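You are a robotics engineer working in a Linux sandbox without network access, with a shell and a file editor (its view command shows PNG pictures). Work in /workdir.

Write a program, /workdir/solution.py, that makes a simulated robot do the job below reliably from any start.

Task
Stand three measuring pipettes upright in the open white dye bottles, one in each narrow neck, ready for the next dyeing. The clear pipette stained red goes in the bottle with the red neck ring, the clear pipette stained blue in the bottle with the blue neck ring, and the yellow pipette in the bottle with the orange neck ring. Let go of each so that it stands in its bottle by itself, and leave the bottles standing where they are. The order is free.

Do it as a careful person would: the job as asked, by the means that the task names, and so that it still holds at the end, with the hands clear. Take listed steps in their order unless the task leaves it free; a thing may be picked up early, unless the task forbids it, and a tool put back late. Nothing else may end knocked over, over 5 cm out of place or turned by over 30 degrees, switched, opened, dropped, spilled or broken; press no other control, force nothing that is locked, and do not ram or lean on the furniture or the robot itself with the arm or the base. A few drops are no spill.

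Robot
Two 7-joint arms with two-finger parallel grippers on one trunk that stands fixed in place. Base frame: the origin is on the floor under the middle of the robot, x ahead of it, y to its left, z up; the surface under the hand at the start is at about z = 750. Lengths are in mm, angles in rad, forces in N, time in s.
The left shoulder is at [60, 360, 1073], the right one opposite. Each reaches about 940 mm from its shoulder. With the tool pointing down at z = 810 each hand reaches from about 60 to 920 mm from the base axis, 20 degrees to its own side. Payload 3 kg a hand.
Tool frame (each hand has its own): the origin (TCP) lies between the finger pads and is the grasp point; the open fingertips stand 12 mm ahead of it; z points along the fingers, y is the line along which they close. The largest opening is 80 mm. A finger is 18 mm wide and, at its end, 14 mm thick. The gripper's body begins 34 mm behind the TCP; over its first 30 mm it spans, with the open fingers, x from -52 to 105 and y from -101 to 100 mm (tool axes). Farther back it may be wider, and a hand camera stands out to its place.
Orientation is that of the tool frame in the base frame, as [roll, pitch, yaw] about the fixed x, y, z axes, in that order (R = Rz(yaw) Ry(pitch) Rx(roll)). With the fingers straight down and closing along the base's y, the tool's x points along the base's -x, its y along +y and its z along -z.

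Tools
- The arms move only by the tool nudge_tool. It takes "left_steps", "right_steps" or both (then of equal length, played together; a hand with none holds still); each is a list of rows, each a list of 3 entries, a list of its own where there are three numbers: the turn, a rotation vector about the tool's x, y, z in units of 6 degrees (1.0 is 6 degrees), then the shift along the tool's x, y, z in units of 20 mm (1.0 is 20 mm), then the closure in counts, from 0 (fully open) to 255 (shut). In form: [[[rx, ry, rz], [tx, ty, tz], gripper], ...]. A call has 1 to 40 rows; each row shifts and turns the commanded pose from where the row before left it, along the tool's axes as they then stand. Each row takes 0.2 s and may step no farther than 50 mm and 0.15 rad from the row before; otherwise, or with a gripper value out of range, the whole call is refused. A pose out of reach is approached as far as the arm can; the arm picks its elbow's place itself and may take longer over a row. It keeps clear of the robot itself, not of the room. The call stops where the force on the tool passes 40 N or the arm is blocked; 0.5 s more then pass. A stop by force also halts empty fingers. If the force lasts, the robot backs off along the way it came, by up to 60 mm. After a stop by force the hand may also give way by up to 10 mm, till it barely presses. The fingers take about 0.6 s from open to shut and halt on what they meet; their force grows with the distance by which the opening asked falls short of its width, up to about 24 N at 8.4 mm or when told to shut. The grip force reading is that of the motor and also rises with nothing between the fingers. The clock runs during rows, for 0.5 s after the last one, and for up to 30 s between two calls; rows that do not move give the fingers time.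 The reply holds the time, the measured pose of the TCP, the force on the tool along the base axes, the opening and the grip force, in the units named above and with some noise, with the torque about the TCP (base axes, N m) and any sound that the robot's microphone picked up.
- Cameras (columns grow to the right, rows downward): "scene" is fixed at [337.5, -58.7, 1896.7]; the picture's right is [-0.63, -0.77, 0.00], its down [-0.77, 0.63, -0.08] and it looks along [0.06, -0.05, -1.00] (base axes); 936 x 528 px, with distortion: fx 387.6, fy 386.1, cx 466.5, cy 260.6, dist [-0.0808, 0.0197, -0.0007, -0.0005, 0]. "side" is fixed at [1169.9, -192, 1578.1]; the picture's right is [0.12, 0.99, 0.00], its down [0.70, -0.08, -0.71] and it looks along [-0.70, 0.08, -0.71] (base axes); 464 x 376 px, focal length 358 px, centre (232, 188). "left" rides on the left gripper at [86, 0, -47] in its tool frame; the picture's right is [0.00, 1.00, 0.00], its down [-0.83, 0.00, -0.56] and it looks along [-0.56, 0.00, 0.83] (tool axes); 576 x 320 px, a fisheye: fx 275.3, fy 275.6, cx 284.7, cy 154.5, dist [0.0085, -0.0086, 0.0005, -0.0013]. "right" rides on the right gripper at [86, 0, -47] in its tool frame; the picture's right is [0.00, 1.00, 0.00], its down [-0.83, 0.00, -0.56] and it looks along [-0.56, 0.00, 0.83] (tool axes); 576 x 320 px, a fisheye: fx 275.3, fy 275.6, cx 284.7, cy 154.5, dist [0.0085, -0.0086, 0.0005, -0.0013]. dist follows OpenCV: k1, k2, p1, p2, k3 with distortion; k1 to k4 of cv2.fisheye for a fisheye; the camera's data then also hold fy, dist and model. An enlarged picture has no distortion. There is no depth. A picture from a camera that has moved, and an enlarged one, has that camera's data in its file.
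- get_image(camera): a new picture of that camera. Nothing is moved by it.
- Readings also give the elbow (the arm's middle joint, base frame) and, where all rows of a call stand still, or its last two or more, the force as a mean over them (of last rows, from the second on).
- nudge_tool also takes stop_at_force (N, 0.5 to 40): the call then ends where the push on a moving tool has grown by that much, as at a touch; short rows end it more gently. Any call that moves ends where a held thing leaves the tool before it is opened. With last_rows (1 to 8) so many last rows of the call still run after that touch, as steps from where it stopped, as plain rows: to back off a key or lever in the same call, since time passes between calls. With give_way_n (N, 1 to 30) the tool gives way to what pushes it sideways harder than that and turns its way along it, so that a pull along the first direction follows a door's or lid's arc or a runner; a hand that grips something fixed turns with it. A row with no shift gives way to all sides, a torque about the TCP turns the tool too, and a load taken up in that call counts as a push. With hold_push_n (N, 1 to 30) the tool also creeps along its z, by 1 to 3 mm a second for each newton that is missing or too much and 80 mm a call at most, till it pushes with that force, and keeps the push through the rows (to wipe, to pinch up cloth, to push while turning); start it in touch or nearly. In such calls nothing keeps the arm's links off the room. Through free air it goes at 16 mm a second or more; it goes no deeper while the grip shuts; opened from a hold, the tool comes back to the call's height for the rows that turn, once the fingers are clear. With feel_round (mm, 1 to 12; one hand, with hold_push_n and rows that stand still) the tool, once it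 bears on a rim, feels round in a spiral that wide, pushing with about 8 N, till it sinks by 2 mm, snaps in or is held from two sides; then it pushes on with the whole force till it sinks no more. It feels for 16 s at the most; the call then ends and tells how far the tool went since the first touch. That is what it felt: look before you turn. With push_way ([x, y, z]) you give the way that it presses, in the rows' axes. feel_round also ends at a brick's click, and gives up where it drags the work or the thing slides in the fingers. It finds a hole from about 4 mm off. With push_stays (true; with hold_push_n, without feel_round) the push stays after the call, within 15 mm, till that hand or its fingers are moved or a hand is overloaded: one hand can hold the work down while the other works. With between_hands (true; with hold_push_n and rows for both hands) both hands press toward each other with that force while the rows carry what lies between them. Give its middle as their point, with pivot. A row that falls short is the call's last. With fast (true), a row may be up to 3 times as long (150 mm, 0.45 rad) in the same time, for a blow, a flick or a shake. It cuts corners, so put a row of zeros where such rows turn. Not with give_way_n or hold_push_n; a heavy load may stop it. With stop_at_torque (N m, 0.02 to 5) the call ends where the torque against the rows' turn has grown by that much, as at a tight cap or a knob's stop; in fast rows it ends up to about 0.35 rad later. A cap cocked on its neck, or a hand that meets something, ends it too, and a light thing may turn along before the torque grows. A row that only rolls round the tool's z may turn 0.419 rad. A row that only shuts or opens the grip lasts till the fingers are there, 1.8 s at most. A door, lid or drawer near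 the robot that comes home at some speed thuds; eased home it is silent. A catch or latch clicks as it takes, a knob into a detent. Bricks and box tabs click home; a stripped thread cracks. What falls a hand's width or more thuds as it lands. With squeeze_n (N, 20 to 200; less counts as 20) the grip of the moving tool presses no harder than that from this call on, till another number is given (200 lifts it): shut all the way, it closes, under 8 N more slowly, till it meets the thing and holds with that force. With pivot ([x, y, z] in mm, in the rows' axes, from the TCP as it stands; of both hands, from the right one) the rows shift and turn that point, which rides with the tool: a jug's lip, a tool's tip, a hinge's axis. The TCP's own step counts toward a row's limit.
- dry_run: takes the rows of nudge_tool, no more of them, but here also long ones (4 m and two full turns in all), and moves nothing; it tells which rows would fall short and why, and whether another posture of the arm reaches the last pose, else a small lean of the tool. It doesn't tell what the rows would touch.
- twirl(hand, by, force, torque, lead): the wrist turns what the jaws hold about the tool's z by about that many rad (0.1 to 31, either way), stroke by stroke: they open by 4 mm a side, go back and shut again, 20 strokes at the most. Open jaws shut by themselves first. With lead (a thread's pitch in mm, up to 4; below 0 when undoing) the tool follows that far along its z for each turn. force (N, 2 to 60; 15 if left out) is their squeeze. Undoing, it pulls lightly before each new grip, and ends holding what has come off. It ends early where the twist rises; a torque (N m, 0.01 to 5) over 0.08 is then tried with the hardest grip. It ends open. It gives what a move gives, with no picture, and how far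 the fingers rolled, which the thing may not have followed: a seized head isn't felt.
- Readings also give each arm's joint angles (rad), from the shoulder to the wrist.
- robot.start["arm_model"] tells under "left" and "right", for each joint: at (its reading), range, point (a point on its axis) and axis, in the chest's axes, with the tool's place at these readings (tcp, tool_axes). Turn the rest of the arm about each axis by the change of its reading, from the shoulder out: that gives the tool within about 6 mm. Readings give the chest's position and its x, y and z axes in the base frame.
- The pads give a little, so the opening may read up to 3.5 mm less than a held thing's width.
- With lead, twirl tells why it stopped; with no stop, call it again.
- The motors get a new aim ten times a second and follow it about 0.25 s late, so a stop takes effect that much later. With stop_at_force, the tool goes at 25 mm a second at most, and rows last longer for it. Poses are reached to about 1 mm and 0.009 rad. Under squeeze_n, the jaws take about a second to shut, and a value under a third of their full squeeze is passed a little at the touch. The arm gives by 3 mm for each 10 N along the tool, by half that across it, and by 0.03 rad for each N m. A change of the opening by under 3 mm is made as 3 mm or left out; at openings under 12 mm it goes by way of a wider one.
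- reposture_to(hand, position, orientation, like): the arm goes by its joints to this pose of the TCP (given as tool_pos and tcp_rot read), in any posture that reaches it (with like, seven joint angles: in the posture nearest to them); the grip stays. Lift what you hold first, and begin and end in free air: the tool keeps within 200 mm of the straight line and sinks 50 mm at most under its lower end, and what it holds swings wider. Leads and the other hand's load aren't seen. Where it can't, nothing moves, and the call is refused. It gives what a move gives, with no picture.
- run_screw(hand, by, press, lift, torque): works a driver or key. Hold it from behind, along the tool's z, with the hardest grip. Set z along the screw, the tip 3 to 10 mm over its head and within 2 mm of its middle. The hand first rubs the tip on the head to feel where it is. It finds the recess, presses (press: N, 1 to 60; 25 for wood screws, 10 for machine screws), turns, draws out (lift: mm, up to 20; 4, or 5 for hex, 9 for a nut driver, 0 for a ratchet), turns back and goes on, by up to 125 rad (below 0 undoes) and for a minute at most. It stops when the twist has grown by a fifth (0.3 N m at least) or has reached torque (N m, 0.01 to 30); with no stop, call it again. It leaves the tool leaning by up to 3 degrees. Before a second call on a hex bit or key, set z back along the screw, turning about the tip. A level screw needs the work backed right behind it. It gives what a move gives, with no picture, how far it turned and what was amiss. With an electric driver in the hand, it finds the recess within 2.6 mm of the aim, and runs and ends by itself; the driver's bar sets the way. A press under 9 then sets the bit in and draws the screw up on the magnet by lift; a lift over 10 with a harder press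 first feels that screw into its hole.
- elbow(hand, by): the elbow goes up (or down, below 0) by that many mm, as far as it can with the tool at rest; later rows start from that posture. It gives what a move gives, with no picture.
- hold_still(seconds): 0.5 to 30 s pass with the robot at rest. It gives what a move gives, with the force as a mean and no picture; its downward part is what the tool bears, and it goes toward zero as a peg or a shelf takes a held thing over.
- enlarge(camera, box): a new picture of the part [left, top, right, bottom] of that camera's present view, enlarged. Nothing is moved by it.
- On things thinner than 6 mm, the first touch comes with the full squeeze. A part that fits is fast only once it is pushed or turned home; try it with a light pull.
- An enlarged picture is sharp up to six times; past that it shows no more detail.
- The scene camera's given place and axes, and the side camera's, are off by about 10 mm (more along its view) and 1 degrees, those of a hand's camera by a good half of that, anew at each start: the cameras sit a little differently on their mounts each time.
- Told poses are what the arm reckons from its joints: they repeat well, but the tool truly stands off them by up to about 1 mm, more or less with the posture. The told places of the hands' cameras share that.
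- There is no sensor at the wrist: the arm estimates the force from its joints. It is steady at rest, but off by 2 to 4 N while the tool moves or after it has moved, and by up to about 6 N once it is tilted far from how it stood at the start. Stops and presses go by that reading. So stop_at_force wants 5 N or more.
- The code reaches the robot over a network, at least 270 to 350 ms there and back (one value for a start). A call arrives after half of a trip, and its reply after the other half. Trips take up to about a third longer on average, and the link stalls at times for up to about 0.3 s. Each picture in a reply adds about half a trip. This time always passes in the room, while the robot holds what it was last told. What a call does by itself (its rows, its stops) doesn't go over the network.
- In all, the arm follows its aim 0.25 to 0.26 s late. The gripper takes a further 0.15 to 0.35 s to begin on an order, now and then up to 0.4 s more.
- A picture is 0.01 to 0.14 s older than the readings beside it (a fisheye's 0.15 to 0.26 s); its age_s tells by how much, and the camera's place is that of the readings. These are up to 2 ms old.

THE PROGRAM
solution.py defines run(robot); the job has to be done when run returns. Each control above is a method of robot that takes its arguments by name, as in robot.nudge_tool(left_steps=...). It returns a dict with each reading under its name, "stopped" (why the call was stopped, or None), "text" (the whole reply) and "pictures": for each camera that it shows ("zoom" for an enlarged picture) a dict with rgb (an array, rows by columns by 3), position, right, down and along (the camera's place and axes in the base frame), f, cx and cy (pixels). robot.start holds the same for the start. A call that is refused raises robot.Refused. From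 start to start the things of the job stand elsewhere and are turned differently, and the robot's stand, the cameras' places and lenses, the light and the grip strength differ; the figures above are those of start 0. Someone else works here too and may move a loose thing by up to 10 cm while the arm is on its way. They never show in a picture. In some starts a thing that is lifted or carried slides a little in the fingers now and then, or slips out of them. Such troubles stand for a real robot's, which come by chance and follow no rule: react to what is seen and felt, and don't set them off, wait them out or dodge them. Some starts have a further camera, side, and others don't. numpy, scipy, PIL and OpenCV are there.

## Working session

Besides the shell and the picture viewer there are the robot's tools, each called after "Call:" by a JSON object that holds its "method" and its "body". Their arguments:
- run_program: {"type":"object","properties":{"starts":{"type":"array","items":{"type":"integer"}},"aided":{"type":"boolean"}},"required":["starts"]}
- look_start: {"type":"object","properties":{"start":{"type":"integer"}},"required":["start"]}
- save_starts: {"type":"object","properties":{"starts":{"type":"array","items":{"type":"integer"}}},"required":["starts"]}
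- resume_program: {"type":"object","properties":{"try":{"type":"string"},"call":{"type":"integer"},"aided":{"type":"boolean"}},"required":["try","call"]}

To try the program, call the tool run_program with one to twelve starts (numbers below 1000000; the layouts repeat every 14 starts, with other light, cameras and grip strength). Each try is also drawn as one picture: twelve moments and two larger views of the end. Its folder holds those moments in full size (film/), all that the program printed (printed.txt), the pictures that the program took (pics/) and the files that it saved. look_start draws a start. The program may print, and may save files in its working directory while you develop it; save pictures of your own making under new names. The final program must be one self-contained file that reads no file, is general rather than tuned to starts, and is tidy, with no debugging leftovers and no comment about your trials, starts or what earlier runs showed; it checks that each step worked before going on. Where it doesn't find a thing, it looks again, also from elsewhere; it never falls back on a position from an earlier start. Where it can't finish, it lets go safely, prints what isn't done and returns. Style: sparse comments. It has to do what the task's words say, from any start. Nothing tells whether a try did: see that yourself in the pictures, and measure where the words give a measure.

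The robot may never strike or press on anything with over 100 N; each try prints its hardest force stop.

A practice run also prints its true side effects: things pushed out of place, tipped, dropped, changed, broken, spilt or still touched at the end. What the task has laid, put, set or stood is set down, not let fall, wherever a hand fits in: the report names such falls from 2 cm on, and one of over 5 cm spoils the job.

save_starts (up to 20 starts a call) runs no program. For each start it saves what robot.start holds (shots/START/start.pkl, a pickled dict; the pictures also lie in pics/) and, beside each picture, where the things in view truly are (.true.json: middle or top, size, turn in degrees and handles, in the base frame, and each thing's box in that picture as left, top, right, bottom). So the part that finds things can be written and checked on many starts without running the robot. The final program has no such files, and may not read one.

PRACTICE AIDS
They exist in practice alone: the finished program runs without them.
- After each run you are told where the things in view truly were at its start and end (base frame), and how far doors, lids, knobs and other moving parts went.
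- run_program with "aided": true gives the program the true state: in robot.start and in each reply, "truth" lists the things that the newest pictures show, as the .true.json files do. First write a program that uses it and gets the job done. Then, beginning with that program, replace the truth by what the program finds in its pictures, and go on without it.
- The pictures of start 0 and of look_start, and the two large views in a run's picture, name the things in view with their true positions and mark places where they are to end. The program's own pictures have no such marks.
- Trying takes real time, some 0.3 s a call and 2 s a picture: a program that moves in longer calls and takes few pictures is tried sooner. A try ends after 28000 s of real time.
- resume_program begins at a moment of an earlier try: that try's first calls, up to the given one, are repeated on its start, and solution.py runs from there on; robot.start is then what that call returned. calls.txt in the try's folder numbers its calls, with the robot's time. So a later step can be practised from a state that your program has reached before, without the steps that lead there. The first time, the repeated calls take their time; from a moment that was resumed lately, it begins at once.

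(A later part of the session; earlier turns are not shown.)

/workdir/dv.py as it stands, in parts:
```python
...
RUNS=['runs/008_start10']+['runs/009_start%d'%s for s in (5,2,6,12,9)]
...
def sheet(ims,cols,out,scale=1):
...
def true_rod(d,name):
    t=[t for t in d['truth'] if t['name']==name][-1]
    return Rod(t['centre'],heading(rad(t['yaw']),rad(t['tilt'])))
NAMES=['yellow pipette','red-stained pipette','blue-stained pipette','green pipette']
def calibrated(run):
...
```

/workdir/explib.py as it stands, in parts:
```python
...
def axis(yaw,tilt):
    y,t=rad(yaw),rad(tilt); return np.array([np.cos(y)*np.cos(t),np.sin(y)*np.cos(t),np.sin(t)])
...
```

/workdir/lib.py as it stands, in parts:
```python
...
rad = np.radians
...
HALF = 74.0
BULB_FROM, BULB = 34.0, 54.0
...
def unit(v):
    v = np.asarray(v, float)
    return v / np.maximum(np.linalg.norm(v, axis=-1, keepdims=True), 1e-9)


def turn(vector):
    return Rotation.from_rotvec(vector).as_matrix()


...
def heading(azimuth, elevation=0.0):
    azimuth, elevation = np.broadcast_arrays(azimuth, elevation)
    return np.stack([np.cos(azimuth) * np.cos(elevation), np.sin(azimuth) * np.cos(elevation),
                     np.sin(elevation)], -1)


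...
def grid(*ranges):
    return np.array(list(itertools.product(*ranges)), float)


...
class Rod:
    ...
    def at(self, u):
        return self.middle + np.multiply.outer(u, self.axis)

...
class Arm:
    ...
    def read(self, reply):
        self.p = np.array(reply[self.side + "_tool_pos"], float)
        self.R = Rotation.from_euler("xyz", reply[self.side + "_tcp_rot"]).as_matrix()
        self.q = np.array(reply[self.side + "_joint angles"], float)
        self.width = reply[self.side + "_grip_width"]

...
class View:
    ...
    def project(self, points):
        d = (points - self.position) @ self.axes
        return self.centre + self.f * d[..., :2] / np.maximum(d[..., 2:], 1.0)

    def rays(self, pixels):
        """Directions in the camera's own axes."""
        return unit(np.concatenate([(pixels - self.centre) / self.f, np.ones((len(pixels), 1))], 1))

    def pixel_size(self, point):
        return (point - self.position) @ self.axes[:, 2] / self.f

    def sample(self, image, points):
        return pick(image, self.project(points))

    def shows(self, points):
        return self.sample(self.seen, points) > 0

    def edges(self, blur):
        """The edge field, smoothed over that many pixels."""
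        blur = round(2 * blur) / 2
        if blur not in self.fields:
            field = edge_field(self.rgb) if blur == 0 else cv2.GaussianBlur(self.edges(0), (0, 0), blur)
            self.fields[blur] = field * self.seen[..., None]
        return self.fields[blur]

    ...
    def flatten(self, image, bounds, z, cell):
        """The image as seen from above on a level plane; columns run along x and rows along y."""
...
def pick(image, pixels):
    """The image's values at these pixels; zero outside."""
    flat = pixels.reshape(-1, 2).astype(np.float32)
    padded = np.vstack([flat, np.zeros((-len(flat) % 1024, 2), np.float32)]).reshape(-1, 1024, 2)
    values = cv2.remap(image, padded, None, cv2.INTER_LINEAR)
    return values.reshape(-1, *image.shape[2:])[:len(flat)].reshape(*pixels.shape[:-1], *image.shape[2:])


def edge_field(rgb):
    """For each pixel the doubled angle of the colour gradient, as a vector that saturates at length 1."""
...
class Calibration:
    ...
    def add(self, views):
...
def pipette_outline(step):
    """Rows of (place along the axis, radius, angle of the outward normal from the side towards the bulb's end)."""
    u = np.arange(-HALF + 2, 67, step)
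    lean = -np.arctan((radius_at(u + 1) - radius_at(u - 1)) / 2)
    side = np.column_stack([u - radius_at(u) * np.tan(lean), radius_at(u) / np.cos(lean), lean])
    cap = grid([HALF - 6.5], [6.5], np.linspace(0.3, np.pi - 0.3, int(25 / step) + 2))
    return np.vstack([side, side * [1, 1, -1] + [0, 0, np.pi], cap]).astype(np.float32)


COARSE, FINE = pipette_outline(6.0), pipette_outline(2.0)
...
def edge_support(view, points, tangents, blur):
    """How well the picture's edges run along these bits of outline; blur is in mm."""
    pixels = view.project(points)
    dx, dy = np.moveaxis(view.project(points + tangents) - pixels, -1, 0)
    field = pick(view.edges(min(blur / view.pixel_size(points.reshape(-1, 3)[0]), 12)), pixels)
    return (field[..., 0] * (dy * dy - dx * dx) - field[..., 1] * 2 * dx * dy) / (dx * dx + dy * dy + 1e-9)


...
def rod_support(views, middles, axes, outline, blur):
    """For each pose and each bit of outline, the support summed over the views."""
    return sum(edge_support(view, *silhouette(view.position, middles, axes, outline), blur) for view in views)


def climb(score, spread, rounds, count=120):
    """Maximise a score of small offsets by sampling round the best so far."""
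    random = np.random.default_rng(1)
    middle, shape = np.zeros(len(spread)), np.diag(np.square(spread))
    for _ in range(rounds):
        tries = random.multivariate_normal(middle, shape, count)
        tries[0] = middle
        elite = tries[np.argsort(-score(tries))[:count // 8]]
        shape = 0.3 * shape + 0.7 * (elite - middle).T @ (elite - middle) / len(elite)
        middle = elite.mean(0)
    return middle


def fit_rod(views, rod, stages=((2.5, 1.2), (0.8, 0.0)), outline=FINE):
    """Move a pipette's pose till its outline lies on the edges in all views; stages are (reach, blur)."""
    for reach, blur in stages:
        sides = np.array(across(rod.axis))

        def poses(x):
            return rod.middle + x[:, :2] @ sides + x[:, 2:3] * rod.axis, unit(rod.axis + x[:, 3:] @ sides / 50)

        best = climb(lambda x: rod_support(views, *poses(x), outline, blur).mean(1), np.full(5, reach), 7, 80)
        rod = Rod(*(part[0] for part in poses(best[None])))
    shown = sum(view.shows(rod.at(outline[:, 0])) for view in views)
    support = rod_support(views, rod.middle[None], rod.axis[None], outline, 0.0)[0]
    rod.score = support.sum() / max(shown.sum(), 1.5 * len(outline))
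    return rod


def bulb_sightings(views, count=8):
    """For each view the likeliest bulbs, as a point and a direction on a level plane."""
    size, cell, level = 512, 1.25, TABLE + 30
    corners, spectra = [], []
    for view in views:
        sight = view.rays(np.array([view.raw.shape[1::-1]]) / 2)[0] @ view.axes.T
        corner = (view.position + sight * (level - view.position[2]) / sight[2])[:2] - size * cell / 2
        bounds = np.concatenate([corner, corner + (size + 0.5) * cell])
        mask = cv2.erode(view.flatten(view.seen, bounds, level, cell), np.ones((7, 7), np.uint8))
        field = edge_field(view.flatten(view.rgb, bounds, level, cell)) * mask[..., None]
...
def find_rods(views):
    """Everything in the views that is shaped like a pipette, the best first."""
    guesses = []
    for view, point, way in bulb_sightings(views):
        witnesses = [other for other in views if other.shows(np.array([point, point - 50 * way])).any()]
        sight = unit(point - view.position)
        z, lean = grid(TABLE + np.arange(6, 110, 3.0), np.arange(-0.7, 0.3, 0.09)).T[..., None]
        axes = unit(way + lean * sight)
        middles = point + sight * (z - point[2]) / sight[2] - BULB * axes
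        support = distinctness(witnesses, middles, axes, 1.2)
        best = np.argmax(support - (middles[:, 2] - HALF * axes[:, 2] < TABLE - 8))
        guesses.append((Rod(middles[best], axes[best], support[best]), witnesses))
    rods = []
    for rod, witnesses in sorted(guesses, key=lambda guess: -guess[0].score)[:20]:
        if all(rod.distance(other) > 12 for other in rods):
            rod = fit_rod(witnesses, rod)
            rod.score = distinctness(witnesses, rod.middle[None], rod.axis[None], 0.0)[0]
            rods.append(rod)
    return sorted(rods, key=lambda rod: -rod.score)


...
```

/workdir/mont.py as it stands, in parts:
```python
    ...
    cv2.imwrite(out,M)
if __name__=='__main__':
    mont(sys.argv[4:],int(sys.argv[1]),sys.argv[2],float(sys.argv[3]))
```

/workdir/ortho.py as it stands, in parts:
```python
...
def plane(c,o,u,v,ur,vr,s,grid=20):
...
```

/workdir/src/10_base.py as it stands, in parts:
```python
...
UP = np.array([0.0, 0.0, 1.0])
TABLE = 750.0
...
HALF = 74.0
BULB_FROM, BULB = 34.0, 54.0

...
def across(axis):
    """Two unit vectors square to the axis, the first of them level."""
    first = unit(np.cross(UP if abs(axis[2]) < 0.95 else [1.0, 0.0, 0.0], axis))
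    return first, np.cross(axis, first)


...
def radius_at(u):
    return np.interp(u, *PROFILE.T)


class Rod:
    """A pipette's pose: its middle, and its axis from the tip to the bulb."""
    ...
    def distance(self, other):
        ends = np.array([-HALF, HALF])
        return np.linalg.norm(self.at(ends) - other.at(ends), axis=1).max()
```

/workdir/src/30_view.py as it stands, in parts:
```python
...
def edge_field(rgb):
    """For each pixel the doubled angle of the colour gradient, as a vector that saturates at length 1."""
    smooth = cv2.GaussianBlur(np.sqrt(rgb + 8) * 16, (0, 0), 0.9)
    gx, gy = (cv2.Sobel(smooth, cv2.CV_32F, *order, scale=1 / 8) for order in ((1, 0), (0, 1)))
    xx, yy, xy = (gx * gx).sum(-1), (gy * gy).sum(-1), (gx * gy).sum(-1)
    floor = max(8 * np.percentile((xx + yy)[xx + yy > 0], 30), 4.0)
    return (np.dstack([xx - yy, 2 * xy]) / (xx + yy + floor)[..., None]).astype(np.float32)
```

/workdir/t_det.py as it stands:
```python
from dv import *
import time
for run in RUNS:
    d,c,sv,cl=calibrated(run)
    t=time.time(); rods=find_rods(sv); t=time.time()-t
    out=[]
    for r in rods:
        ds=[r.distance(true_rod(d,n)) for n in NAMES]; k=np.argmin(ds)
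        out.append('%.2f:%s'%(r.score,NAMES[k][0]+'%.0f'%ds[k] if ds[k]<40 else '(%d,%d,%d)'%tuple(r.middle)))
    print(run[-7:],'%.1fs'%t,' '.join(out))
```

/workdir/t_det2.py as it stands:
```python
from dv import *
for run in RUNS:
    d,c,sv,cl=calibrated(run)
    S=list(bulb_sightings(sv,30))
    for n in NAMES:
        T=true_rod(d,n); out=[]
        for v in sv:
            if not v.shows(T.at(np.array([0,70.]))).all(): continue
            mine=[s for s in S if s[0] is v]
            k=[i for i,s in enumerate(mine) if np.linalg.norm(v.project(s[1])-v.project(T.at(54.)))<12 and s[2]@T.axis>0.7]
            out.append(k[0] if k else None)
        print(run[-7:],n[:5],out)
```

View /workdir/v/a.png

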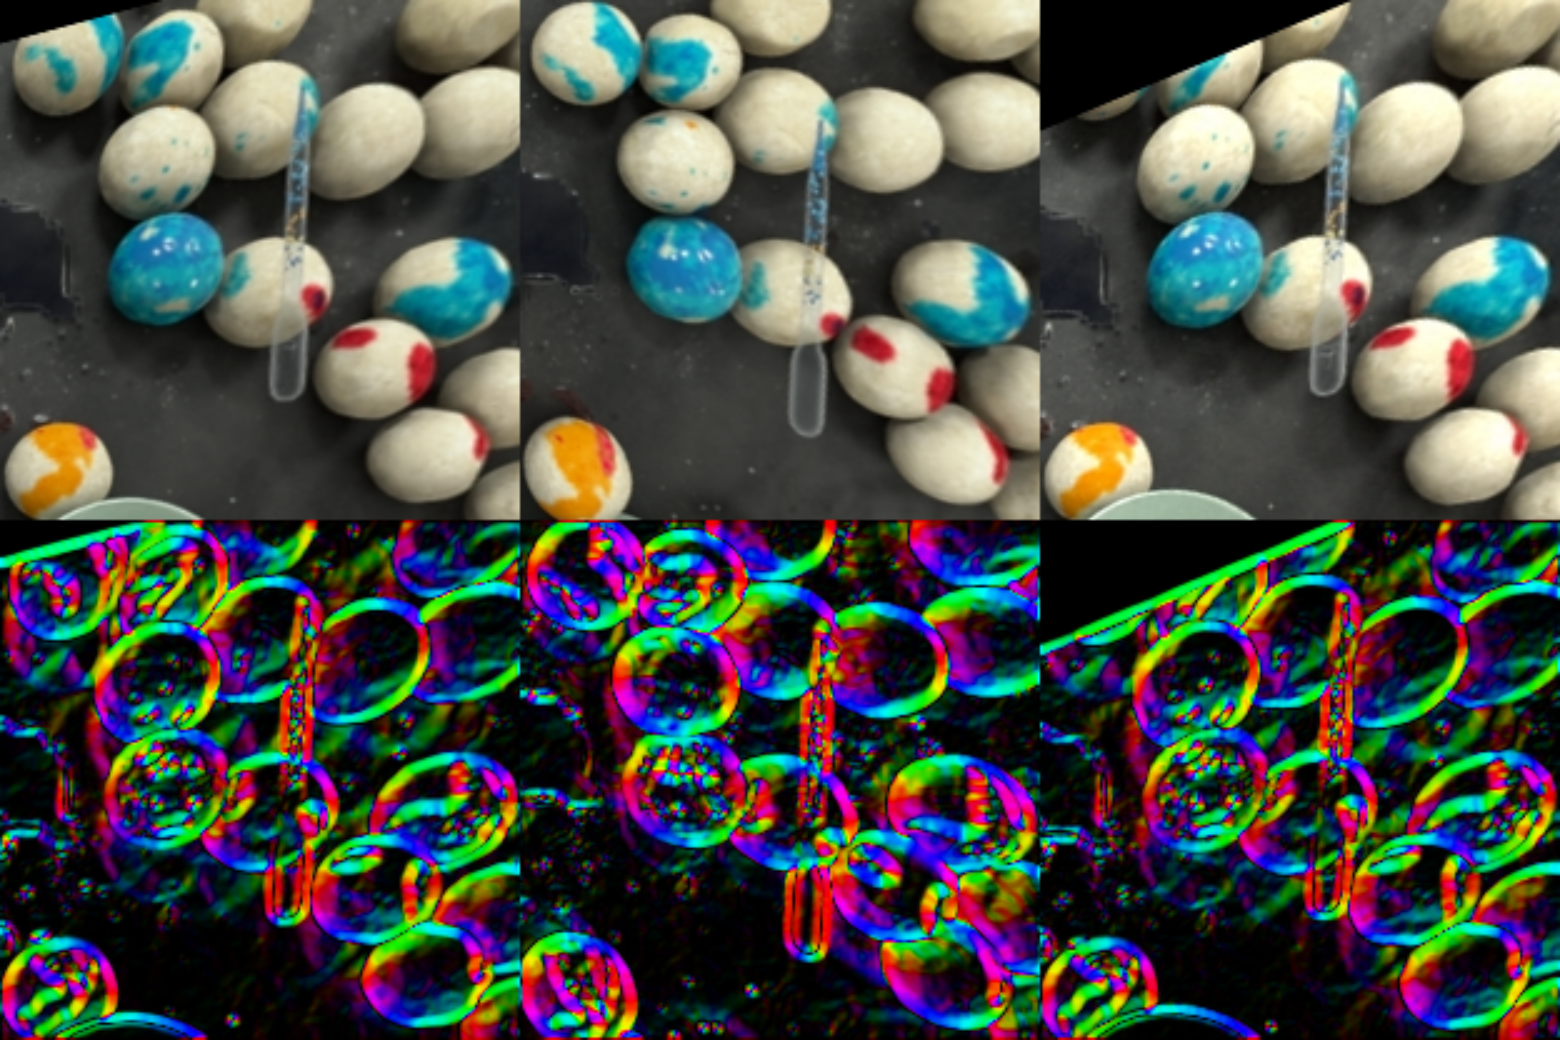

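```bash
cd /workdir && python3 - <<'EOF'
s=open('/workdir/src/30_view.py').read()
old=s[s.index("    xx, yy, xy = (gx * gx)"):]
new='''    xx, yy, xy = (gx * gx).sum(-1), (gy * gy).sum(-1), (gx * gy).sum(-1)
    energy = xx + yy
    floor = max(8 * np.percentile(energy[energy > 0], 30), 4.0)
    nearby = cv2.dilate(energy, cv2.getStructuringElement(cv2.MORPH_ELLIPSE, (5, 5)))
    return (np.dstack([xx - yy, 2 * xy]) / (nearby + floor)[..., None]).astype(np.float32)
'''
s=s.replace(old,new)
open('/workdir/src/30_view.py','w').write(s)
EOF
python3 t_det.py; python3 t_det2.py
```

```text
start10 7.5s 0.70:g4 0.57:y2 0.35:r3 0.21:(892,-200,831) 0.17:(1035,65,792) 0.14:(652,183,754) 0.14:(686,314,751) 0.13:(1077,-4,758) 0.13:(944,145,783) 0.12:(959,-255,756) 0.10:(673,76,766) 0.09:(566,-57,786) 0.06:(1024,-33,828) 0.05:(1035,29,767) -0.02:(970,110,811)
_start5 6.9s 0.67:g2 0.41:r3 0.41:y1 0.28:(628,449,766) 0.18:(585,265,754) 0.14:(417,-352,785) 0.11:(635,443,754) 0.11:(314,35,756) 0.10:(934,26,784) 0.10:(435,-242,752) 0.09:(593,226,753) 0.06:(942,-31,776) 0.06:(966,335,754) 0.04:(423,-376,788)
_start2 6.9s 0.69:g2 0.63:y3 0.37:(1095,344,763) 0.28:(1084,351,750) 0.19:(635,316,754) 0.15:(966,-111,852) 0.14:(875,274,755) 0.11:(563,-391,784) 0.11:(1104,-86,764) 0.10:(581,211,753) 0.09:(736,22,780) 0.05:(976,82,791) 0.03:(936,104,806) -0.01:(525,-61,764)
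_start6 7.8s 0.68:g2 0.49:y2 0.19:(364,159,755) 0.14:(671,-431,759) 0.13:(664,-411,838) 0.11:(518,-7,786) 0.11:(520,-324,808) 0.10:(561,-341,785) 0.09:(633,376,759) 0.08:(449,-114,829) 0.07:(569,-341,756) 0.06:g27 0.06:(464,-231,780) 0.05:(314,131,811) 0.04:(1087,-9,755) 0.03:(516,-6,774)
start12 7.4s 0.58:g3 0.47:y4 0.22:(765,319,757) 0.15:(637,317,756) 0.13:(465,-314,787) 0.13:(297,86,751) 0.10:(339,172,775) 0.09:(588,-401,775) 0.07:(568,-387,761) 0.06:(297,-148,750) 0.06:(568,-383,771) 0.05:(926,108,824) 0.05:(985,-17,815) 0.02:(936,121,797) 0.02:(451,-135,829) -0.12:(992,67,798)
_start9 6.7s 0.70:g2 0.41:y2 0.22:(642,-501,759) 0.20:(1043,345,778) 0.14:(455,-69,781) 0.14:(465,-61,790) 0.14:(312,120,754) 0.13:(585,315,754) 0.12:(927,109,778) 0.10:(1069,349,755) 0.10:(606,-439,837) 0.10:(403,-132,773) 0.09:(593,276,753) 0.09:(222,49,787) 0.08:(586,275,765)
start10 yello [10, 0, 1, 0, 1, 9]
start10 red-s [None, 2]
start10 blue- [None, None, None]
start10 green [0, 0, 0]
_start5 yello [1, None, 1, 0, None]
_start5 red-s [None, None, 7, 23, 9, None]
_start5 blue- [None, None, None]
_start5 green [0, 0, 0, 0]
_start2 yello [0, 1, 0, 0]
_start2 red-s [None, 7, None, 16]
_start2 blue- [None, None, None]
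_start2 green [0, 0, 1]
_start6 yello [0, 1, 0, None]
_start6 red-s [19, None, None, 22]
_start6 blue- [None, None, None]
_start6 green [0, 0, 1]
start12 yello [0, None, 1, 0, None]
start12 red-s [None, 20, 21, 17]
start12 blue- [None, None, None]
start12 green [None, 0, 0, 0]
_start9 yello [0, None, 1, 0, None]
_start9 red-s [None, 16, 26, 16]
_start9 blue- [None, 27, None, None]
_start9 green [None, 0, 0, 2]
```

```bash
cd /workdir && cat > t_prof.py <<'EOF'
from dv import *
ims=[]
for n in NAMES[:3]:
    acc=[];accE=[]
    for run in RUNS:
        d,c,sv,cl=calibrated(run)
        r=fit_rod(cl[n],true_rod(d,n))
        for v in cl[n]:
            r1=fit_rod([v],r,stages=((0.4,0.0),))
            side=unit(np.cross(r1.axis,r1.middle-v.position))
            U,V=np.meshgrid(np.arange(-85,85,.2),np.arange(-14,14.1,.2))
            P=r1.at(U)+V[...,None]*side
            acc.append(v.sample(v.rgb,P))
            accE.append(edge_support(v,P,np.broadcast_to(r1.axis,P.shape),0))
    A=np.mean(acc,0); E=np.mean(accE,0)
    for u in (-70,-60,-50,-40,-20,0,20,28,32,36,40,50,60,66):
        col=E[:,int((u+85)/.2)-5:int((u+85)/.2)+5].mean(1); col=col+col[::-1]
        print(u,'%.1f(%.2f)'%((np.argmax(col[70:]))*.2,col.max()/2),end=' ')
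    print()
    pts=r.at(0)
    ims+=[A,np.dstack([np.clip(E,0,1)*255,np.clip(-E,0,1)*255,0*E])]
sheet(ims,1,'v/a.png',1.6)
EOF
python3 t_prof.py
```

```text
-70 1.4(0.82) -60 2.2(0.80) -50 3.2(0.78) -40 3.6(0.81) -20 3.6(0.80) 0 3.8(0.81) 20 3.6(0.81) 28 3.6(0.79) 32 4.2(0.69) 36 5.8(0.60) 40 6.4(0.79) 50 6.6(0.82) 60 6.6(0.83) 66 6.6(0.81) 
-70 1.8(0.47) -60 2.4(0.33) -50 3.6(0.77) -40 4.2(0.82) -20 4.2(0.83) 0 4.2(0.85) 20 3.4(0.50) 28 3.0(0.42) 32 4.4(0.36) 36 6.0(0.58) 40 6.6(0.80) 50 6.8(0.86) 60 6.8(0.86) 66 6.8(0.78) 
-70 1.0(0.83) -60 1.6(0.46) -50 3.2(0.30) -40 4.2(0.69) -20 4.0(0.76) 0 3.8(0.45) 20 4.0(0.42) 28 3.8(0.07) 32 4.4(0.15) 36 6.0(0.46) 40 6.6(0.66) 50 7.0(0.84) 60 6.8(0.84) 66 6.8(0.81) 
```

View /workdir/v/a.png

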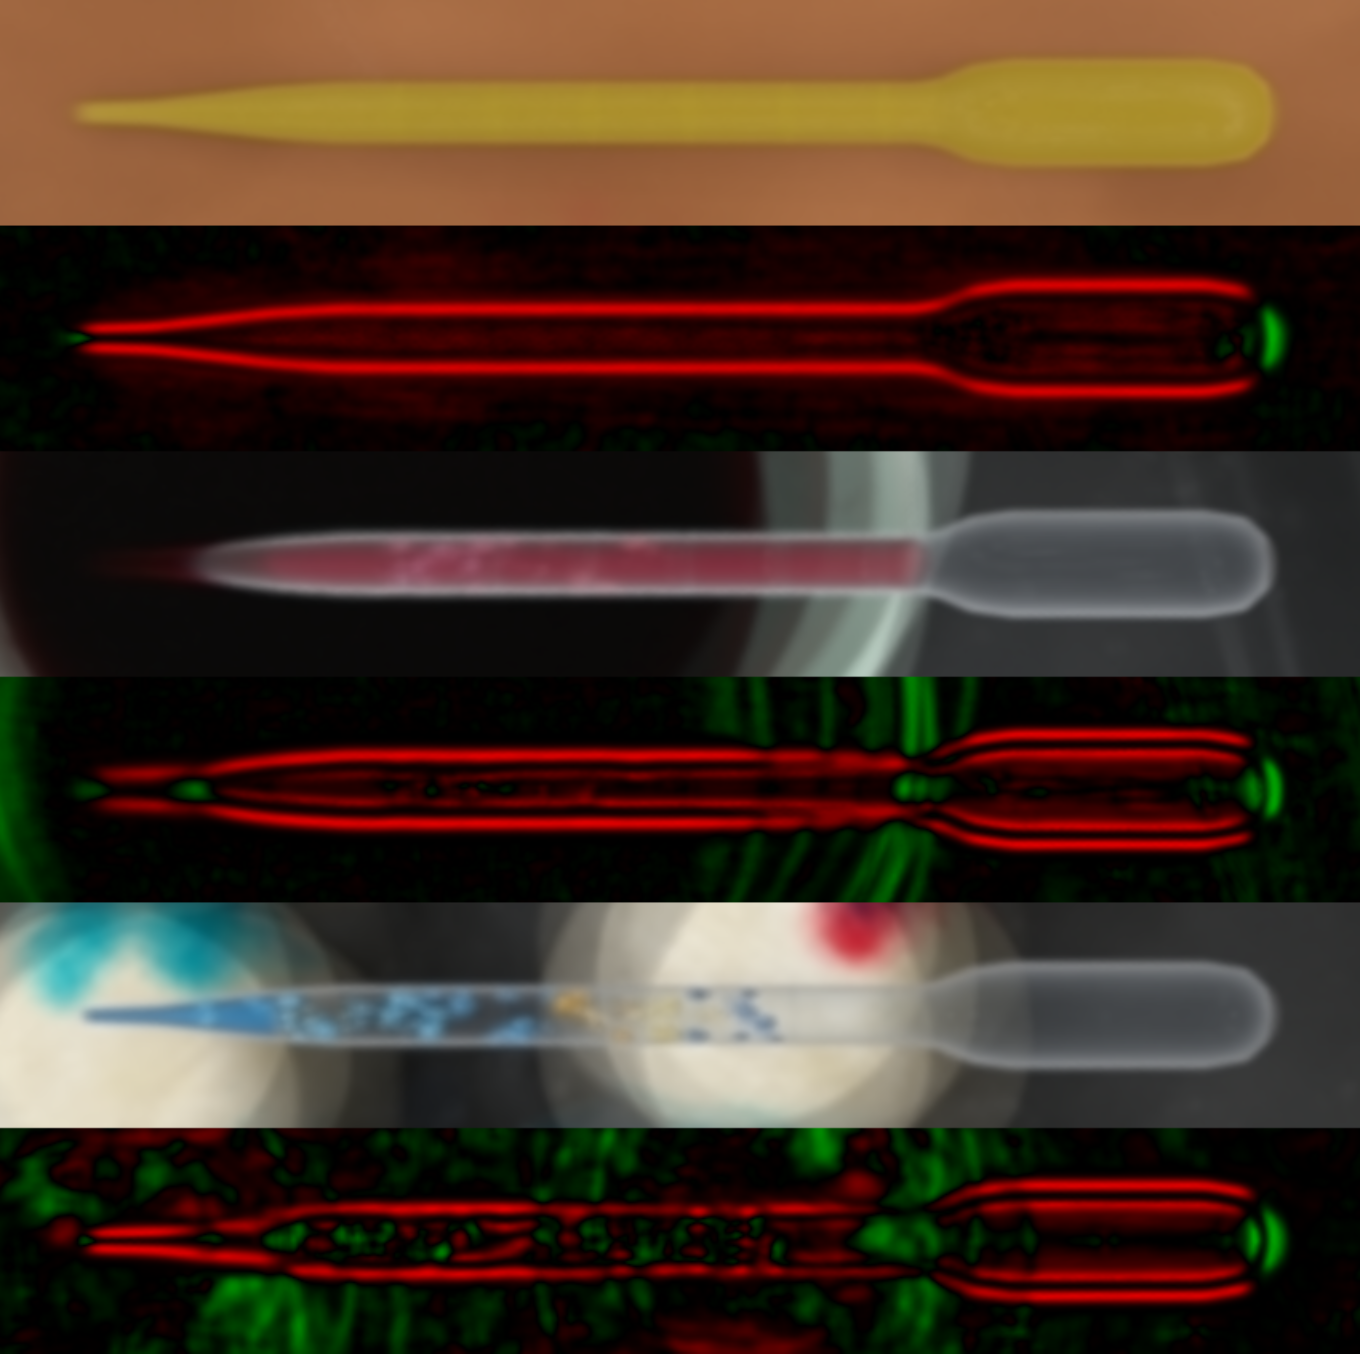

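```bash
cd /workdir && cat > t_det3.py <<'EOF'
from dv import *
import time
def sight(views,size=640,cell=1.0,level=800,ufrom=-15,neg=0.7,off=3.5,grow=0.3,stemw=1.0,capw=1.0,step=4,beyondw=0,count=30):
    corners, spectra = [], []
    for view in views:
        s = view.rays(np.array([view.raw.shape[1::-1]]) / 2)[0] @ view.axes.T
        corner = (view.position + s * (level - view.position[2]) / s[2])[:2] - size * cell / 2
        bounds = np.concatenate([corner, corner + (size + 0.5) * cell])
        mask = cv2.erode(view.flatten(view.seen, bounds, level, cell), np.ones((7, 7), np.uint8))
        field = edge_field(view.flatten(view.rgb, bounds, level, cell)) * mask[..., None]
        corners.append(corner); spectra.append(fft.rfft2(field.transpose(2, 0, 1)))
    spectra=np.array(spectra)
    u, radius, lean = FINE[FINE[:, 0] > ufrom].T
    w=np.where(u==HALF-6.5,capw,np.where(u<34,stemw,1.0)); w/=w.sum()
    nrm=np.column_stack([np.sin(lean), np.cos(lean)])
    shape = np.column_stack([u - BULB, 0*u])+(radius+grow)[:,None]*nrm
    bey=grid(np.arange(78,98,2)-BULB,[-6.8,6.8])
    shape = np.vstack([shape, shape + off * nrm,bey])
    weight, lean = np.r_[w,-neg*w,np.full(len(bey),-beyondw/len(bey))], np.r_[lean,lean,np.zeros(len(bey))]
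    best, way = np.zeros((2, len(views), size, size), np.float32)
    for angle in rad(np.arange(0, 360, step)):
        x, y = np.rint(shape @ turn([0, 0, angle])[:2, :2].T / cell).astype(int).T
        template = np.zeros((2, size, size), np.float32)
        for channel, wave in zip(template, (np.cos, np.sin)):
            np.add.at(channel, (-y, -x), -weight * wave(2 * (angle - lean)))
        match = fft.irfft2((spectra * fft.rfft2(template)).sum(1))
        way[match > best] = angle
        best = np.maximum(best, match)
    for view, corner, match, angles in zip(views, corners, best, way):
        y, x = np.nonzero((match == cv2.dilate(match, np.ones((21, 21), np.uint8))) & (match > 0.1))
        for i in np.argsort(-match[y, x])[:count]:
            yield view, np.array([*(corner + cell * np.array([x[i], y[i]])), level]), heading(angles[y[i], x[i]]),match[y[i],x[i]]
D=[calibrated(r) for r in RUNS[::2]]
def test(**k):
    res={n:[] for n in NAMES}; t=time.time()
    for d,c,sv,cl in D:
        sv=[sv[i] for i in (1,2,3,4,6,7)]
        S=list(sight(sv,**k))
        for n in NAMES:
            T=true_rod(d,n)
            for v in sv:
                if not v.shows(T.at(np.array([0,70.]))).all(): continue
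                mine=[s for s in S if s[0] is v]
                kk=[i for i,s in enumerate(mine) if np.linalg.norm(v.project(s[1])-v.project(T.at(54.)))<12 and s[2]@T.axis>0.7]
                res[n].append(kk[0] if kk else 99)
    print(k,'%.0fs'%(time.time()-t)); [print('    ',n[:5],res[n]) for n in NAMES[:3]]
if __name__=='__main__':
    test()
    test(ufrom=34,step=6,capw=2)
    test(ufrom=34,step=6,capw=2,beyondw=0.3,neg=0.5)
    test(ufrom=-40,stemw=0.3,capw=2,beyondw=0.3,neg=0.5)
    test(ufrom=-40,stemw=0.3,capw=3,beyondw=0.3,neg=0.2)
EOF
python3 t_det3.py
```

```text
{} 7s
     yello [5, 13, 17, 1, 11, 2, 99, 5]
     red-s [0, 0, 0, 5, 0, 1, 13, 0]
     blue- [99, 99, 99, 99, 99, 99, 99, 27, 99]
{'ufrom': 34, 'step': 6, 'capw': 2} 5s
     yello [1, 6, 5, 0, 0, 0, 99, 0]
     red-s [0, 0, 0, 0, 0, 0, 0, 0]
     blue- [4, 99, 1, 1, 99, 6, 1, 1, 3]
{'ufrom': 34, 'step': 6, 'capw': 2, 'beyondw': 0.3, 'neg': 0.5} 5s
     yello [0, 3, 2, 0, 0, 0, 10, 0]
     red-s [1, 0, 0, 0, 0, 0, 0, 0]
     blue- [5, 99, 11, 3, 99, 4, 4, 99, 6]
{'ufrom': -40, 'stemw': 0.3, 'capw': 2, 'beyondw': 0.3, 'neg': 0.5} 6s
     yello [0, 1, 1, 0, 0, 0, 99, 0]
     red-s [0, 0, 0, 0, 0, 0, 0, 0]
     blue- [14, 1, 7, 7, 0, 7, 6, 1, 5]
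{'ufrom': -40, 'stemw': 0.3, 'capw': 3, 'beyondw': 0.3, 'neg': 0.2} 6s
     yello [0, 1, 1, 0, 0, 0, 14, 0]
     red-s [0, 0, 0, 0, 0, 0, 0, 0]
     blue- [4, 1, 4, 3, 0, 2, 2, 0, 1]
```

```bash
cd /workdir && cat > src/40_find.py <<'EOF'


# ---------------------------------------------------------------- finding the pipettes

def pipette_outline(step):
    """Rows of (place along the axis, radius, angle of the outward normal from the side towards the bulb's end)."""
    u = np.arange(-HALF + 2, CAP, step)
    lean = -np.arctan((radius_at(u + 1) - radius_at(u - 1)) / 2)
    side = np.column_stack([u - radius_at(u) * np.tan(lean), radius_at(u) / np.cos(lean), lean])
    cap = grid([CAP], [HALF - CAP], np.linspace(0.3, np.pi - 0.3, int(25 / step) + 2))
    return np.vstack([side, side * [1, 1, -1] + [0, 0, np.pi], cap]) + [0, 0.2, 0]


def pipette_template(step):
    """The outline with weights, and with negative ones beside and beyond it, where a mere streak has edges too."""
    own = pipette_outline(step)
    own = own[own[:, 0] > -45]
    weights = np.select([own[:, 0] == CAP, own[:, 0] > BULB_FROM], [2.5, 1.0], 0.35)
    weights /= weights.sum()
    beyond = grid(np.arange(78, 98, step), [6.8], [0, np.pi])
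    return (np.vstack([own, own + [0, 3.5, 0], beyond]),
            np.concatenate([weights, -0.25 * weights, np.full(len(beyond), -0.3 / len(beyond))]))


OUTLINE = pipette_outline(2.0)


def edge_support(view, points, tangents, blur):
    """How well the picture's edges run along these bits of outline; blur is in mm."""
    pixels = view.project(points)
    dx, dy = np.moveaxis(view.project(points + tangents) - pixels, -1, 0)
    field = pick(view.edges(min(blur / view.pixel_size(points.reshape(-1, 3)[0]), 12)), pixels)
    return (field[..., 0] * (dy * dy - dx * dx) - field[..., 1] * 2 * dx * dy) / (dx * dx + dy * dy + 1e-9)


def silhouette(eye, middles, axes, outline):
    u, radius, angle = outline.T[:, None, :, None]
    centres = middles[:, None] + u * axes[:, None]
    side = unit(np.cross(axes, middles - eye))[:, None]
    ahead = np.cross(unit(centres - eye), side)
    return (centres + radius * (np.cos(angle) * side + np.sin(angle) * ahead),
            np.cos(angle) * ahead - np.sin(angle) * side)


def rod_support(views, middles, axes, outline, blur):
    """For each pose and each bit of outline, the support summed over the views."""
    return sum(edge_support(view, *silhouette(view.position, middles, axes, outline), blur) for view in views)


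def climb(score, spread, rounds=7, count=80):
    """Maximise a score of small offsets by sampling round the best so far."""
    random = np.random.default_rng(1)
    middle, shape = np.zeros(len(spread)), np.diag(np.square(spread))
    for _ in range(rounds):
        tries = random.multivariate_normal(middle, shape, count)
        tries[0] = middle
        elite = tries[np.argsort(-score(tries))[:count // 8]]
        shape = 0.3 * shape + 0.7 * (elite - middle).T @ (elite - middle) / len(elite)
        middle = elite.mean(0)
    return middle


def rate_rod(views, rod, outline=OUTLINE):
    """The share of the outline's visible part that lies on edges."""
    shown = sum(view.shows(rod.at(outline[:, 0])).sum() for view in views)
    support = rod_support(views, rod.middle[None], rod.axis[None], outline, 0.0).sum()
    return support / max(shown, 0.75 * len(outline) * min(len(views), 2))


def fit_rod(views, rod, stages=((2.5, 1.5), (0.8, 0.4)), outline=OUTLINE):
    """Move a pipette's pose till its outline lies on the edges in all views; stages are (reach, blur)."""
    weights = np.where(outline[:, 0] == CAP, 2.5, 1.0)
    for reach, blur in stages:
        sides = np.array(across(rod.axis))

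        def poses(x):
            return rod.middle + x[:, :2] @ sides + x[:, 2:3] * rod.axis, unit(rod.axis + x[:, 3:] @ sides / 50)

        best = climb(lambda x: rod_support(views, *poses(x), outline, blur) @ weights, np.full(5, reach))
        rod = Rod(*(part[0] for part in poses(best[None])))
    rod.score = rate_rod(views, rod, outline)
    return rod


def bulb_sightings(views, count=10):
    """For each view the likeliest bulbs, as a point and a direction on a level plane."""
    size, level = 640, TABLE + 45
    corners, spectra = [], []
    for view in views:
        sight = view.rays(np.array([view.raw.shape[1::-1]]) / 2)[0] @ view.axes.T
        corner = (view.position + sight * (level - view.position[2]) / sight[2])[:2] - size / 2
        bounds = np.concatenate([corner, corner + size + 0.5])
        mask = cv2.erode(view.flatten(view.seen, bounds, level, 1.0), np.ones((7, 7), np.uint8))
        field = edge_field(view.flatten(view.rgb, bounds, level, 1.0)) * mask[..., None]
        corners.append(corner)
        spectra.append(fft.rfft2(field.transpose(2, 0, 1)))
    spectra = np.array(spectra)
    outline, weights = pipette_template(2.0)
    u, radius, lean = outline.T
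    shape = np.column_stack([u - BULB + radius * np.sin(lean), radius * np.cos(lean)])
    best, way = np.zeros((2, len(views), size, size), np.float32)
    for angle in rad(np.arange(0, 360, 4)):
        x, y = np.rint(shape @ turn([0, 0, angle])[:2, :2].T).astype(int).T
        template = np.zeros((2, size, size), np.float32)
        for channel, wave in zip(template, (np.cos, np.sin)):
            np.add.at(channel, (-y, -x), -weights * wave(2 * (angle - lean)))
        match = fft.irfft2((spectra * fft.rfft2(template)).sum(1))
        way[match > best] = angle
        best = np.maximum(best, match)
    for view, corner, match, angles in zip(views, corners, best, way):
        y, x = np.nonzero((match == cv2.dilate(match, np.ones((21, 21), np.uint8))) & (match > 0.15))
        for i in np.argsort(-match[y, x])[:count]:
            yield view, np.array([corner[0] + x[i], corner[1] + y[i], level]), heading(angles[y[i], x[i]])


def find_rods(views):
    """Everything in the views that is shaped like a pipette, the best first."""
    outline, weights = pipette_template(5.0)

    def distinctness(witnesses, middles, axes, blur):
        return rod_support(witnesses, middles, axes, outline, blur) @ weights / max(len(witnesses), 2)

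    def witnesses_of(points):
        return [view for view in views if view.shows(points).any()]

    guesses = []
    for view, point, way in bulb_sightings(views):
        witnesses, sight = witnesses_of(np.array([point, point - 30 * way])), unit(point - view.position)
        z = TABLE + np.arange(4, 100, 2.5)[:, None]
        bulbs = point + sight * (z - point[2]) / sight[2]
        bulb = bulbs[distinctness(witnesses, bulbs - BULB * way, np.tile(way, (len(z), 1)), 1.5).argmax()]
        shift, lean, swerve = grid((-4, 0, 4), np.arange(-0.7, 0.3, 0.06), (-0.03, 0, 0.03)).T[..., None]
        axes = unit(way + lean * sight + swerve * np.cross(UP, way))
        middles = bulb + shift * sight - BULB * axes
        support = distinctness(witnesses, middles, axes, 1.0) - (middles[:, 2] - HALF * axes[:, 2] < TABLE - 8)
        guesses.append(Rod(middles[support.argmax()], axes[support.argmax()], support.max()))
    rods = []
    for rod in sorted(guesses, key=lambda guess: -guess.score):
        if len(rods) < 12 and all(rod.distance(other) > 15 for other in rods):
            witnesses = witnesses_of(rod.at(np.array([BULB, 0])))
            rod = fit_rod(witnesses, rod)
            rod.score = distinctness(witnesses, rod.middle[None], rod.axis[None], 0.0)[0]
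            rods.append(rod)
    return sorted(rods, key=lambda rod: -rod.score)
EOF
sed -i 's/^BULB_FROM, BULB = 34.0, 54.0/BULB_FROM, BULB, CAP = 34.0, 54.0, 67.5/' src/10_base.py; python3 t_det.py
```

```text
start10 6.2s 0.65:r3 0.64:y2 0.59:g4 0.54:b25 0.54:b6 0.35:(974,269,764) 0.35:g21 0.33:(938,-356,769) 0.31:(841,314,757) 0.30:(1159,-195,766) 0.28:(1138,-196,777) 0.25:(1162,-200,755)
_start5 6.2s 0.59:g2 0.53:b2 0.53:r2 0.51:y1 0.40:(632,435,770) 0.40:(629,436,763) 0.35:(631,449,773) 0.34:(1013,-232,810) 0.33:(1032,308,772) 0.31:(1043,293,761) 0.31:(1055,331,745) 0.22:(1070,-230,747)
_start2 5.6s 0.65:r2 0.61:g1 0.49:y2 0.42:(913,-167,786) 0.42:(1095,344,763) 0.41:(904,-174,791) 0.36:(687,484,752) 0.34:(928,278,755) 0.33:(1084,375,766) 0.33:(1095,-199,776) 0.32:(1094,-199,776) 0.32:(1113,354,749)
_start6 6.3s 0.59:r1 0.55:g2 0.52:y2 0.51:(830,-351,768) 0.51:(832,-351,764) 0.46:b2 0.45:b28 0.37:g18 0.33:(1093,-146,776) 0.29:(1108,-144,756) 0.26:(364,157,754) 0.24:(1109,435,744)
start12 5.7s 0.69:r2 0.63:g3 0.54:y5 0.54:b5 0.42:(912,-164,791) 0.38:(1091,346,765) 0.37:(925,280,748) 0.34:(374,460,747) 0.31:(1078,349,792) 0.31:(1094,-187,770) 0.28:(1091,-195,779) 0.24:(1124,-169,754)
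_start9 6.2s 0.72:g2 0.61:b2 0.59:r3 0.48:y2 0.38:(636,485,771) 0.38:g20 0.37:(862,-166,787) 0.33:(1041,-199,778) 0.31:(874,271,753) 0.29:(1056,355,752) 0.29:(1018,-185,805) 0.27:(1039,335,762)
```

```bash
cd /workdir && cat >> dv.py <<'EOF'
def crop(v,centre,half=110,z=None,rods=(),cols=((0,255,0),(255,0,255),(255,255,0),(0,255,255)),scale=2):
    im=np.clip(v.rgb,0,255).astype(np.uint8).copy(); im=cv2.resize(im,None,fx=scale,fy=scale,interpolation=cv2.INTER_CUBIC)
    for r,c in zip(rods,list(cols)*9):
        P=v.project(silhouette(v.position,r.middle[None],r.axis[None],OUTLINE)[0][0])
        for p in P: cv2.circle(im,tuple(np.rint(((p+.5)*scale-.5)*16).astype(int)),8,c,-1,cv2.LINE_AA,4)
    c=v.project(np.asarray(centre,float))*scale; h=int(half/v.pixel_size(centre)*scale)
    return cv2.resize(cv2.getRectSubPix(im,(2*h,2*h),(float(c[0]),float(c[1]))),(440,440),interpolation=cv2.INTER_AREA)
EOF
python3 -c "
from dv import *
ims=[]
for run in (RUNS[2],RUNS[3]):
    d,c,sv,cl=calibrated(run)
    T=true_rod(d,NAMES[2]); print(T.middle,T.axis)
    rods=[r for r in find_rods(sv) if r.distance(T)<150]
    for r in rods: print(r.middle,r.axis,r.score)
    ims+=[crop(v,T.middle,rods=rods) for v in sv if v.shows(T.at(54.))][:4]
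sheet(ims,4,'v/a.png')
"
```

```text
[ 872. -185.  800.] [-0.05  1.    0.  ]
[ 913.23 -167.06  786.74] [-0.67  0.72  0.17] 0.41909516125024676
[ 904.62 -174.63  791.74] [-0.54  0.84  0.1 ] 0.40604847805100724Traceback (most recent call last):
  File "<string>", line 9, in <module>
    ims+=[crop(v,T.middle,rods=rods) for v in sv if v.shows(T.at(54.))][:4]
                                                    ~~~~~~~^^^^^^^^^^^
  File "/workdir/lib.py", line 304, in shows
    return self.sample(self.seen, points) > 0
           ~~~~~~~~~~~^^^^^^^^^^^^^^^^^^^
  File "/workdir/lib.py", line 301, in sample
    return pick(image, self.project(points))
  File "/workdir/lib.py", line 334, in pick
    return values.reshape(-1, *image.shape[2:])[:len(flat)].reshape(*pixels.shape[:-1], *image.shape[2:])
           ~~~~~~~~~~~~~~~~~~~~~~~~~~~~~~~~~~~~~~~~~~~~~~~~~~~~~~~~^^^^^^^^^^^^^^^^^^^^^^^^^^^^^^^^^^^^^^
TypeError: reshape() takes exactly 1 argument (0 given)
```

View /workdir/v/a.png

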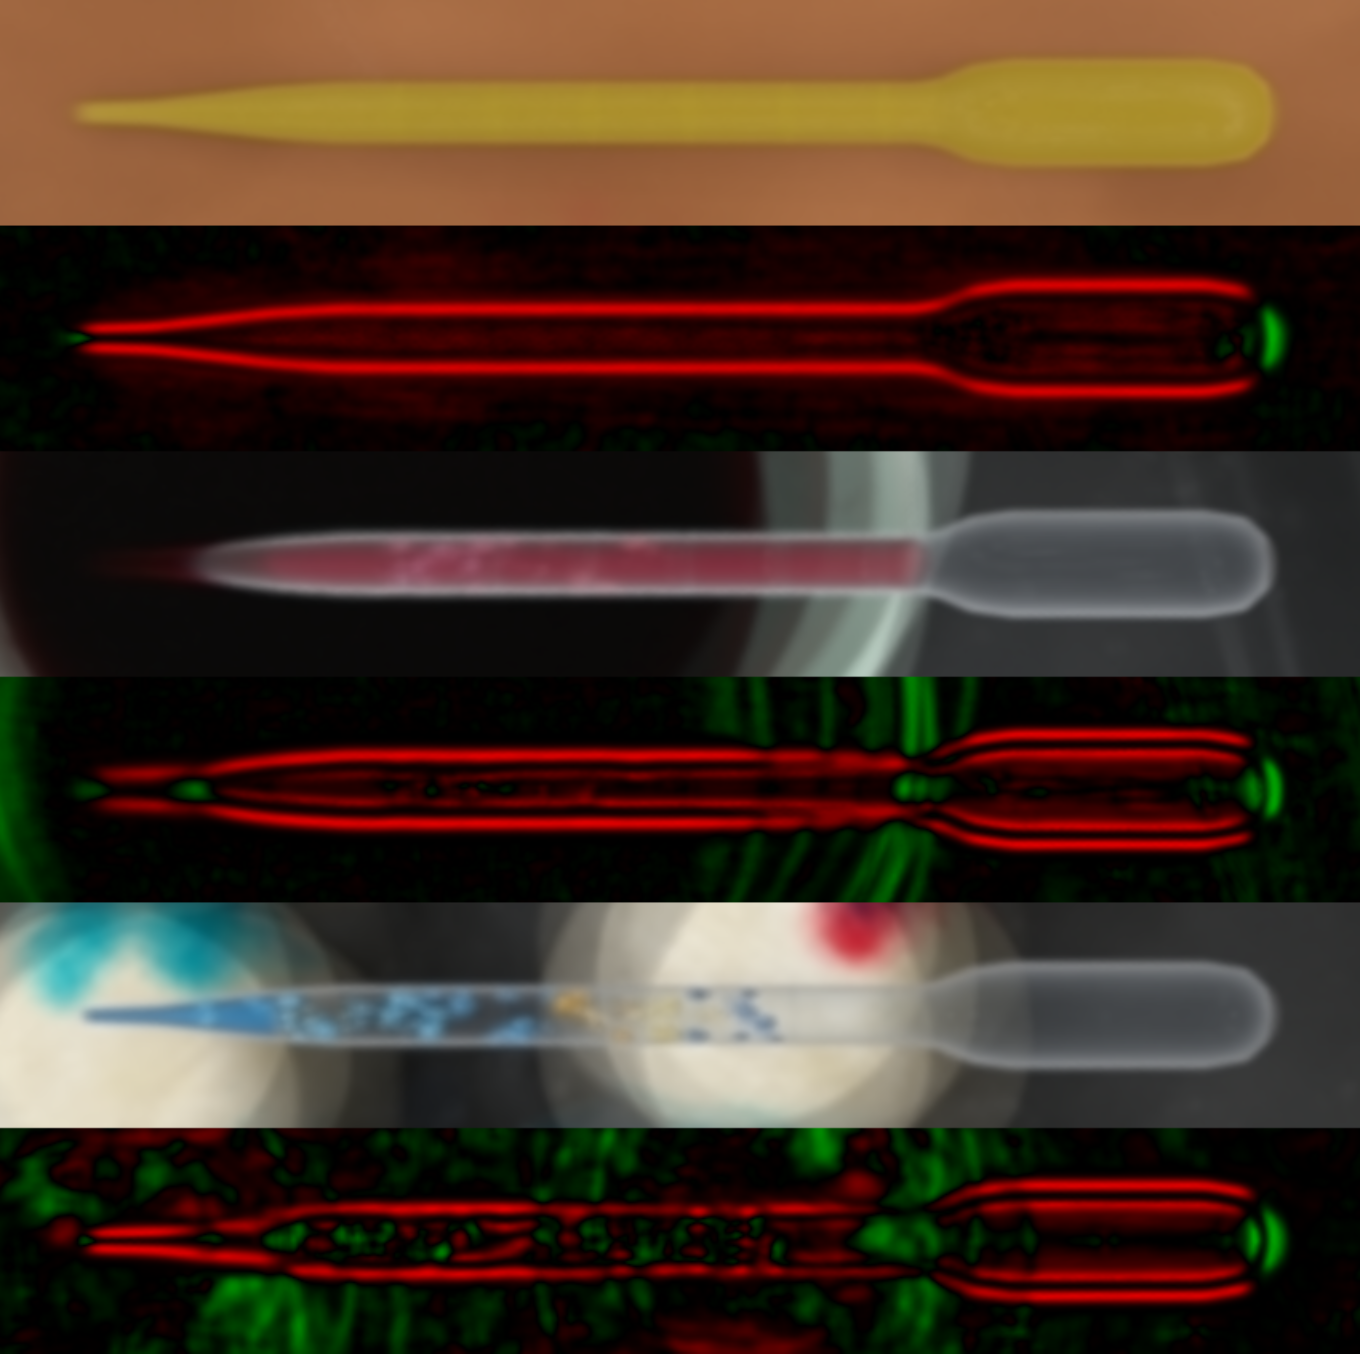

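```bash
cd /workdir && sed -i 's/\.reshape(\*pixels.shape\[:-1\], \*image.shape\[2:\])/.reshape(pixels.shape[:-1] + image.shape[2:])/' src/30_view.py && python3 -c "
from dv import *
ims=[]
for run in (RUNS[2],RUNS[3]):
    d,c,sv,cl=calibrated(run)
    T=true_rod(d,NAMES[2]); print(T.middle,T.axis)
    rods=[r for r in find_rods(sv) if r.distance(T)<150]
    for r in rods: print(r.middle,r.axis,r.score)
    ims+=[crop(v,T.middle,rods=rods) for v in sv if v.shows(T.at(54.))][:4]
sheet(ims,4,'v/a.png')
"
```

```text
[ 872. -185.  800.] [-0.05  1.    0.  ]
[ 913.23 -167.06  786.74] [-0.67  0.72  0.17] 0.41909516125024676
[ 904.62 -174.63  791.74] [-0.54  0.84  0.1 ] 0.40604847805100724
[ 872. -136.  800.] [-0.05  1.    0.  ]
[ 870.27 -134.95  799.79] [-0.06  1.    0.  ] 0.4611979447817674
[ 862.43 -134.25  810.03] [ 0.06  0.99 -0.15] 0.44742410854465475
```

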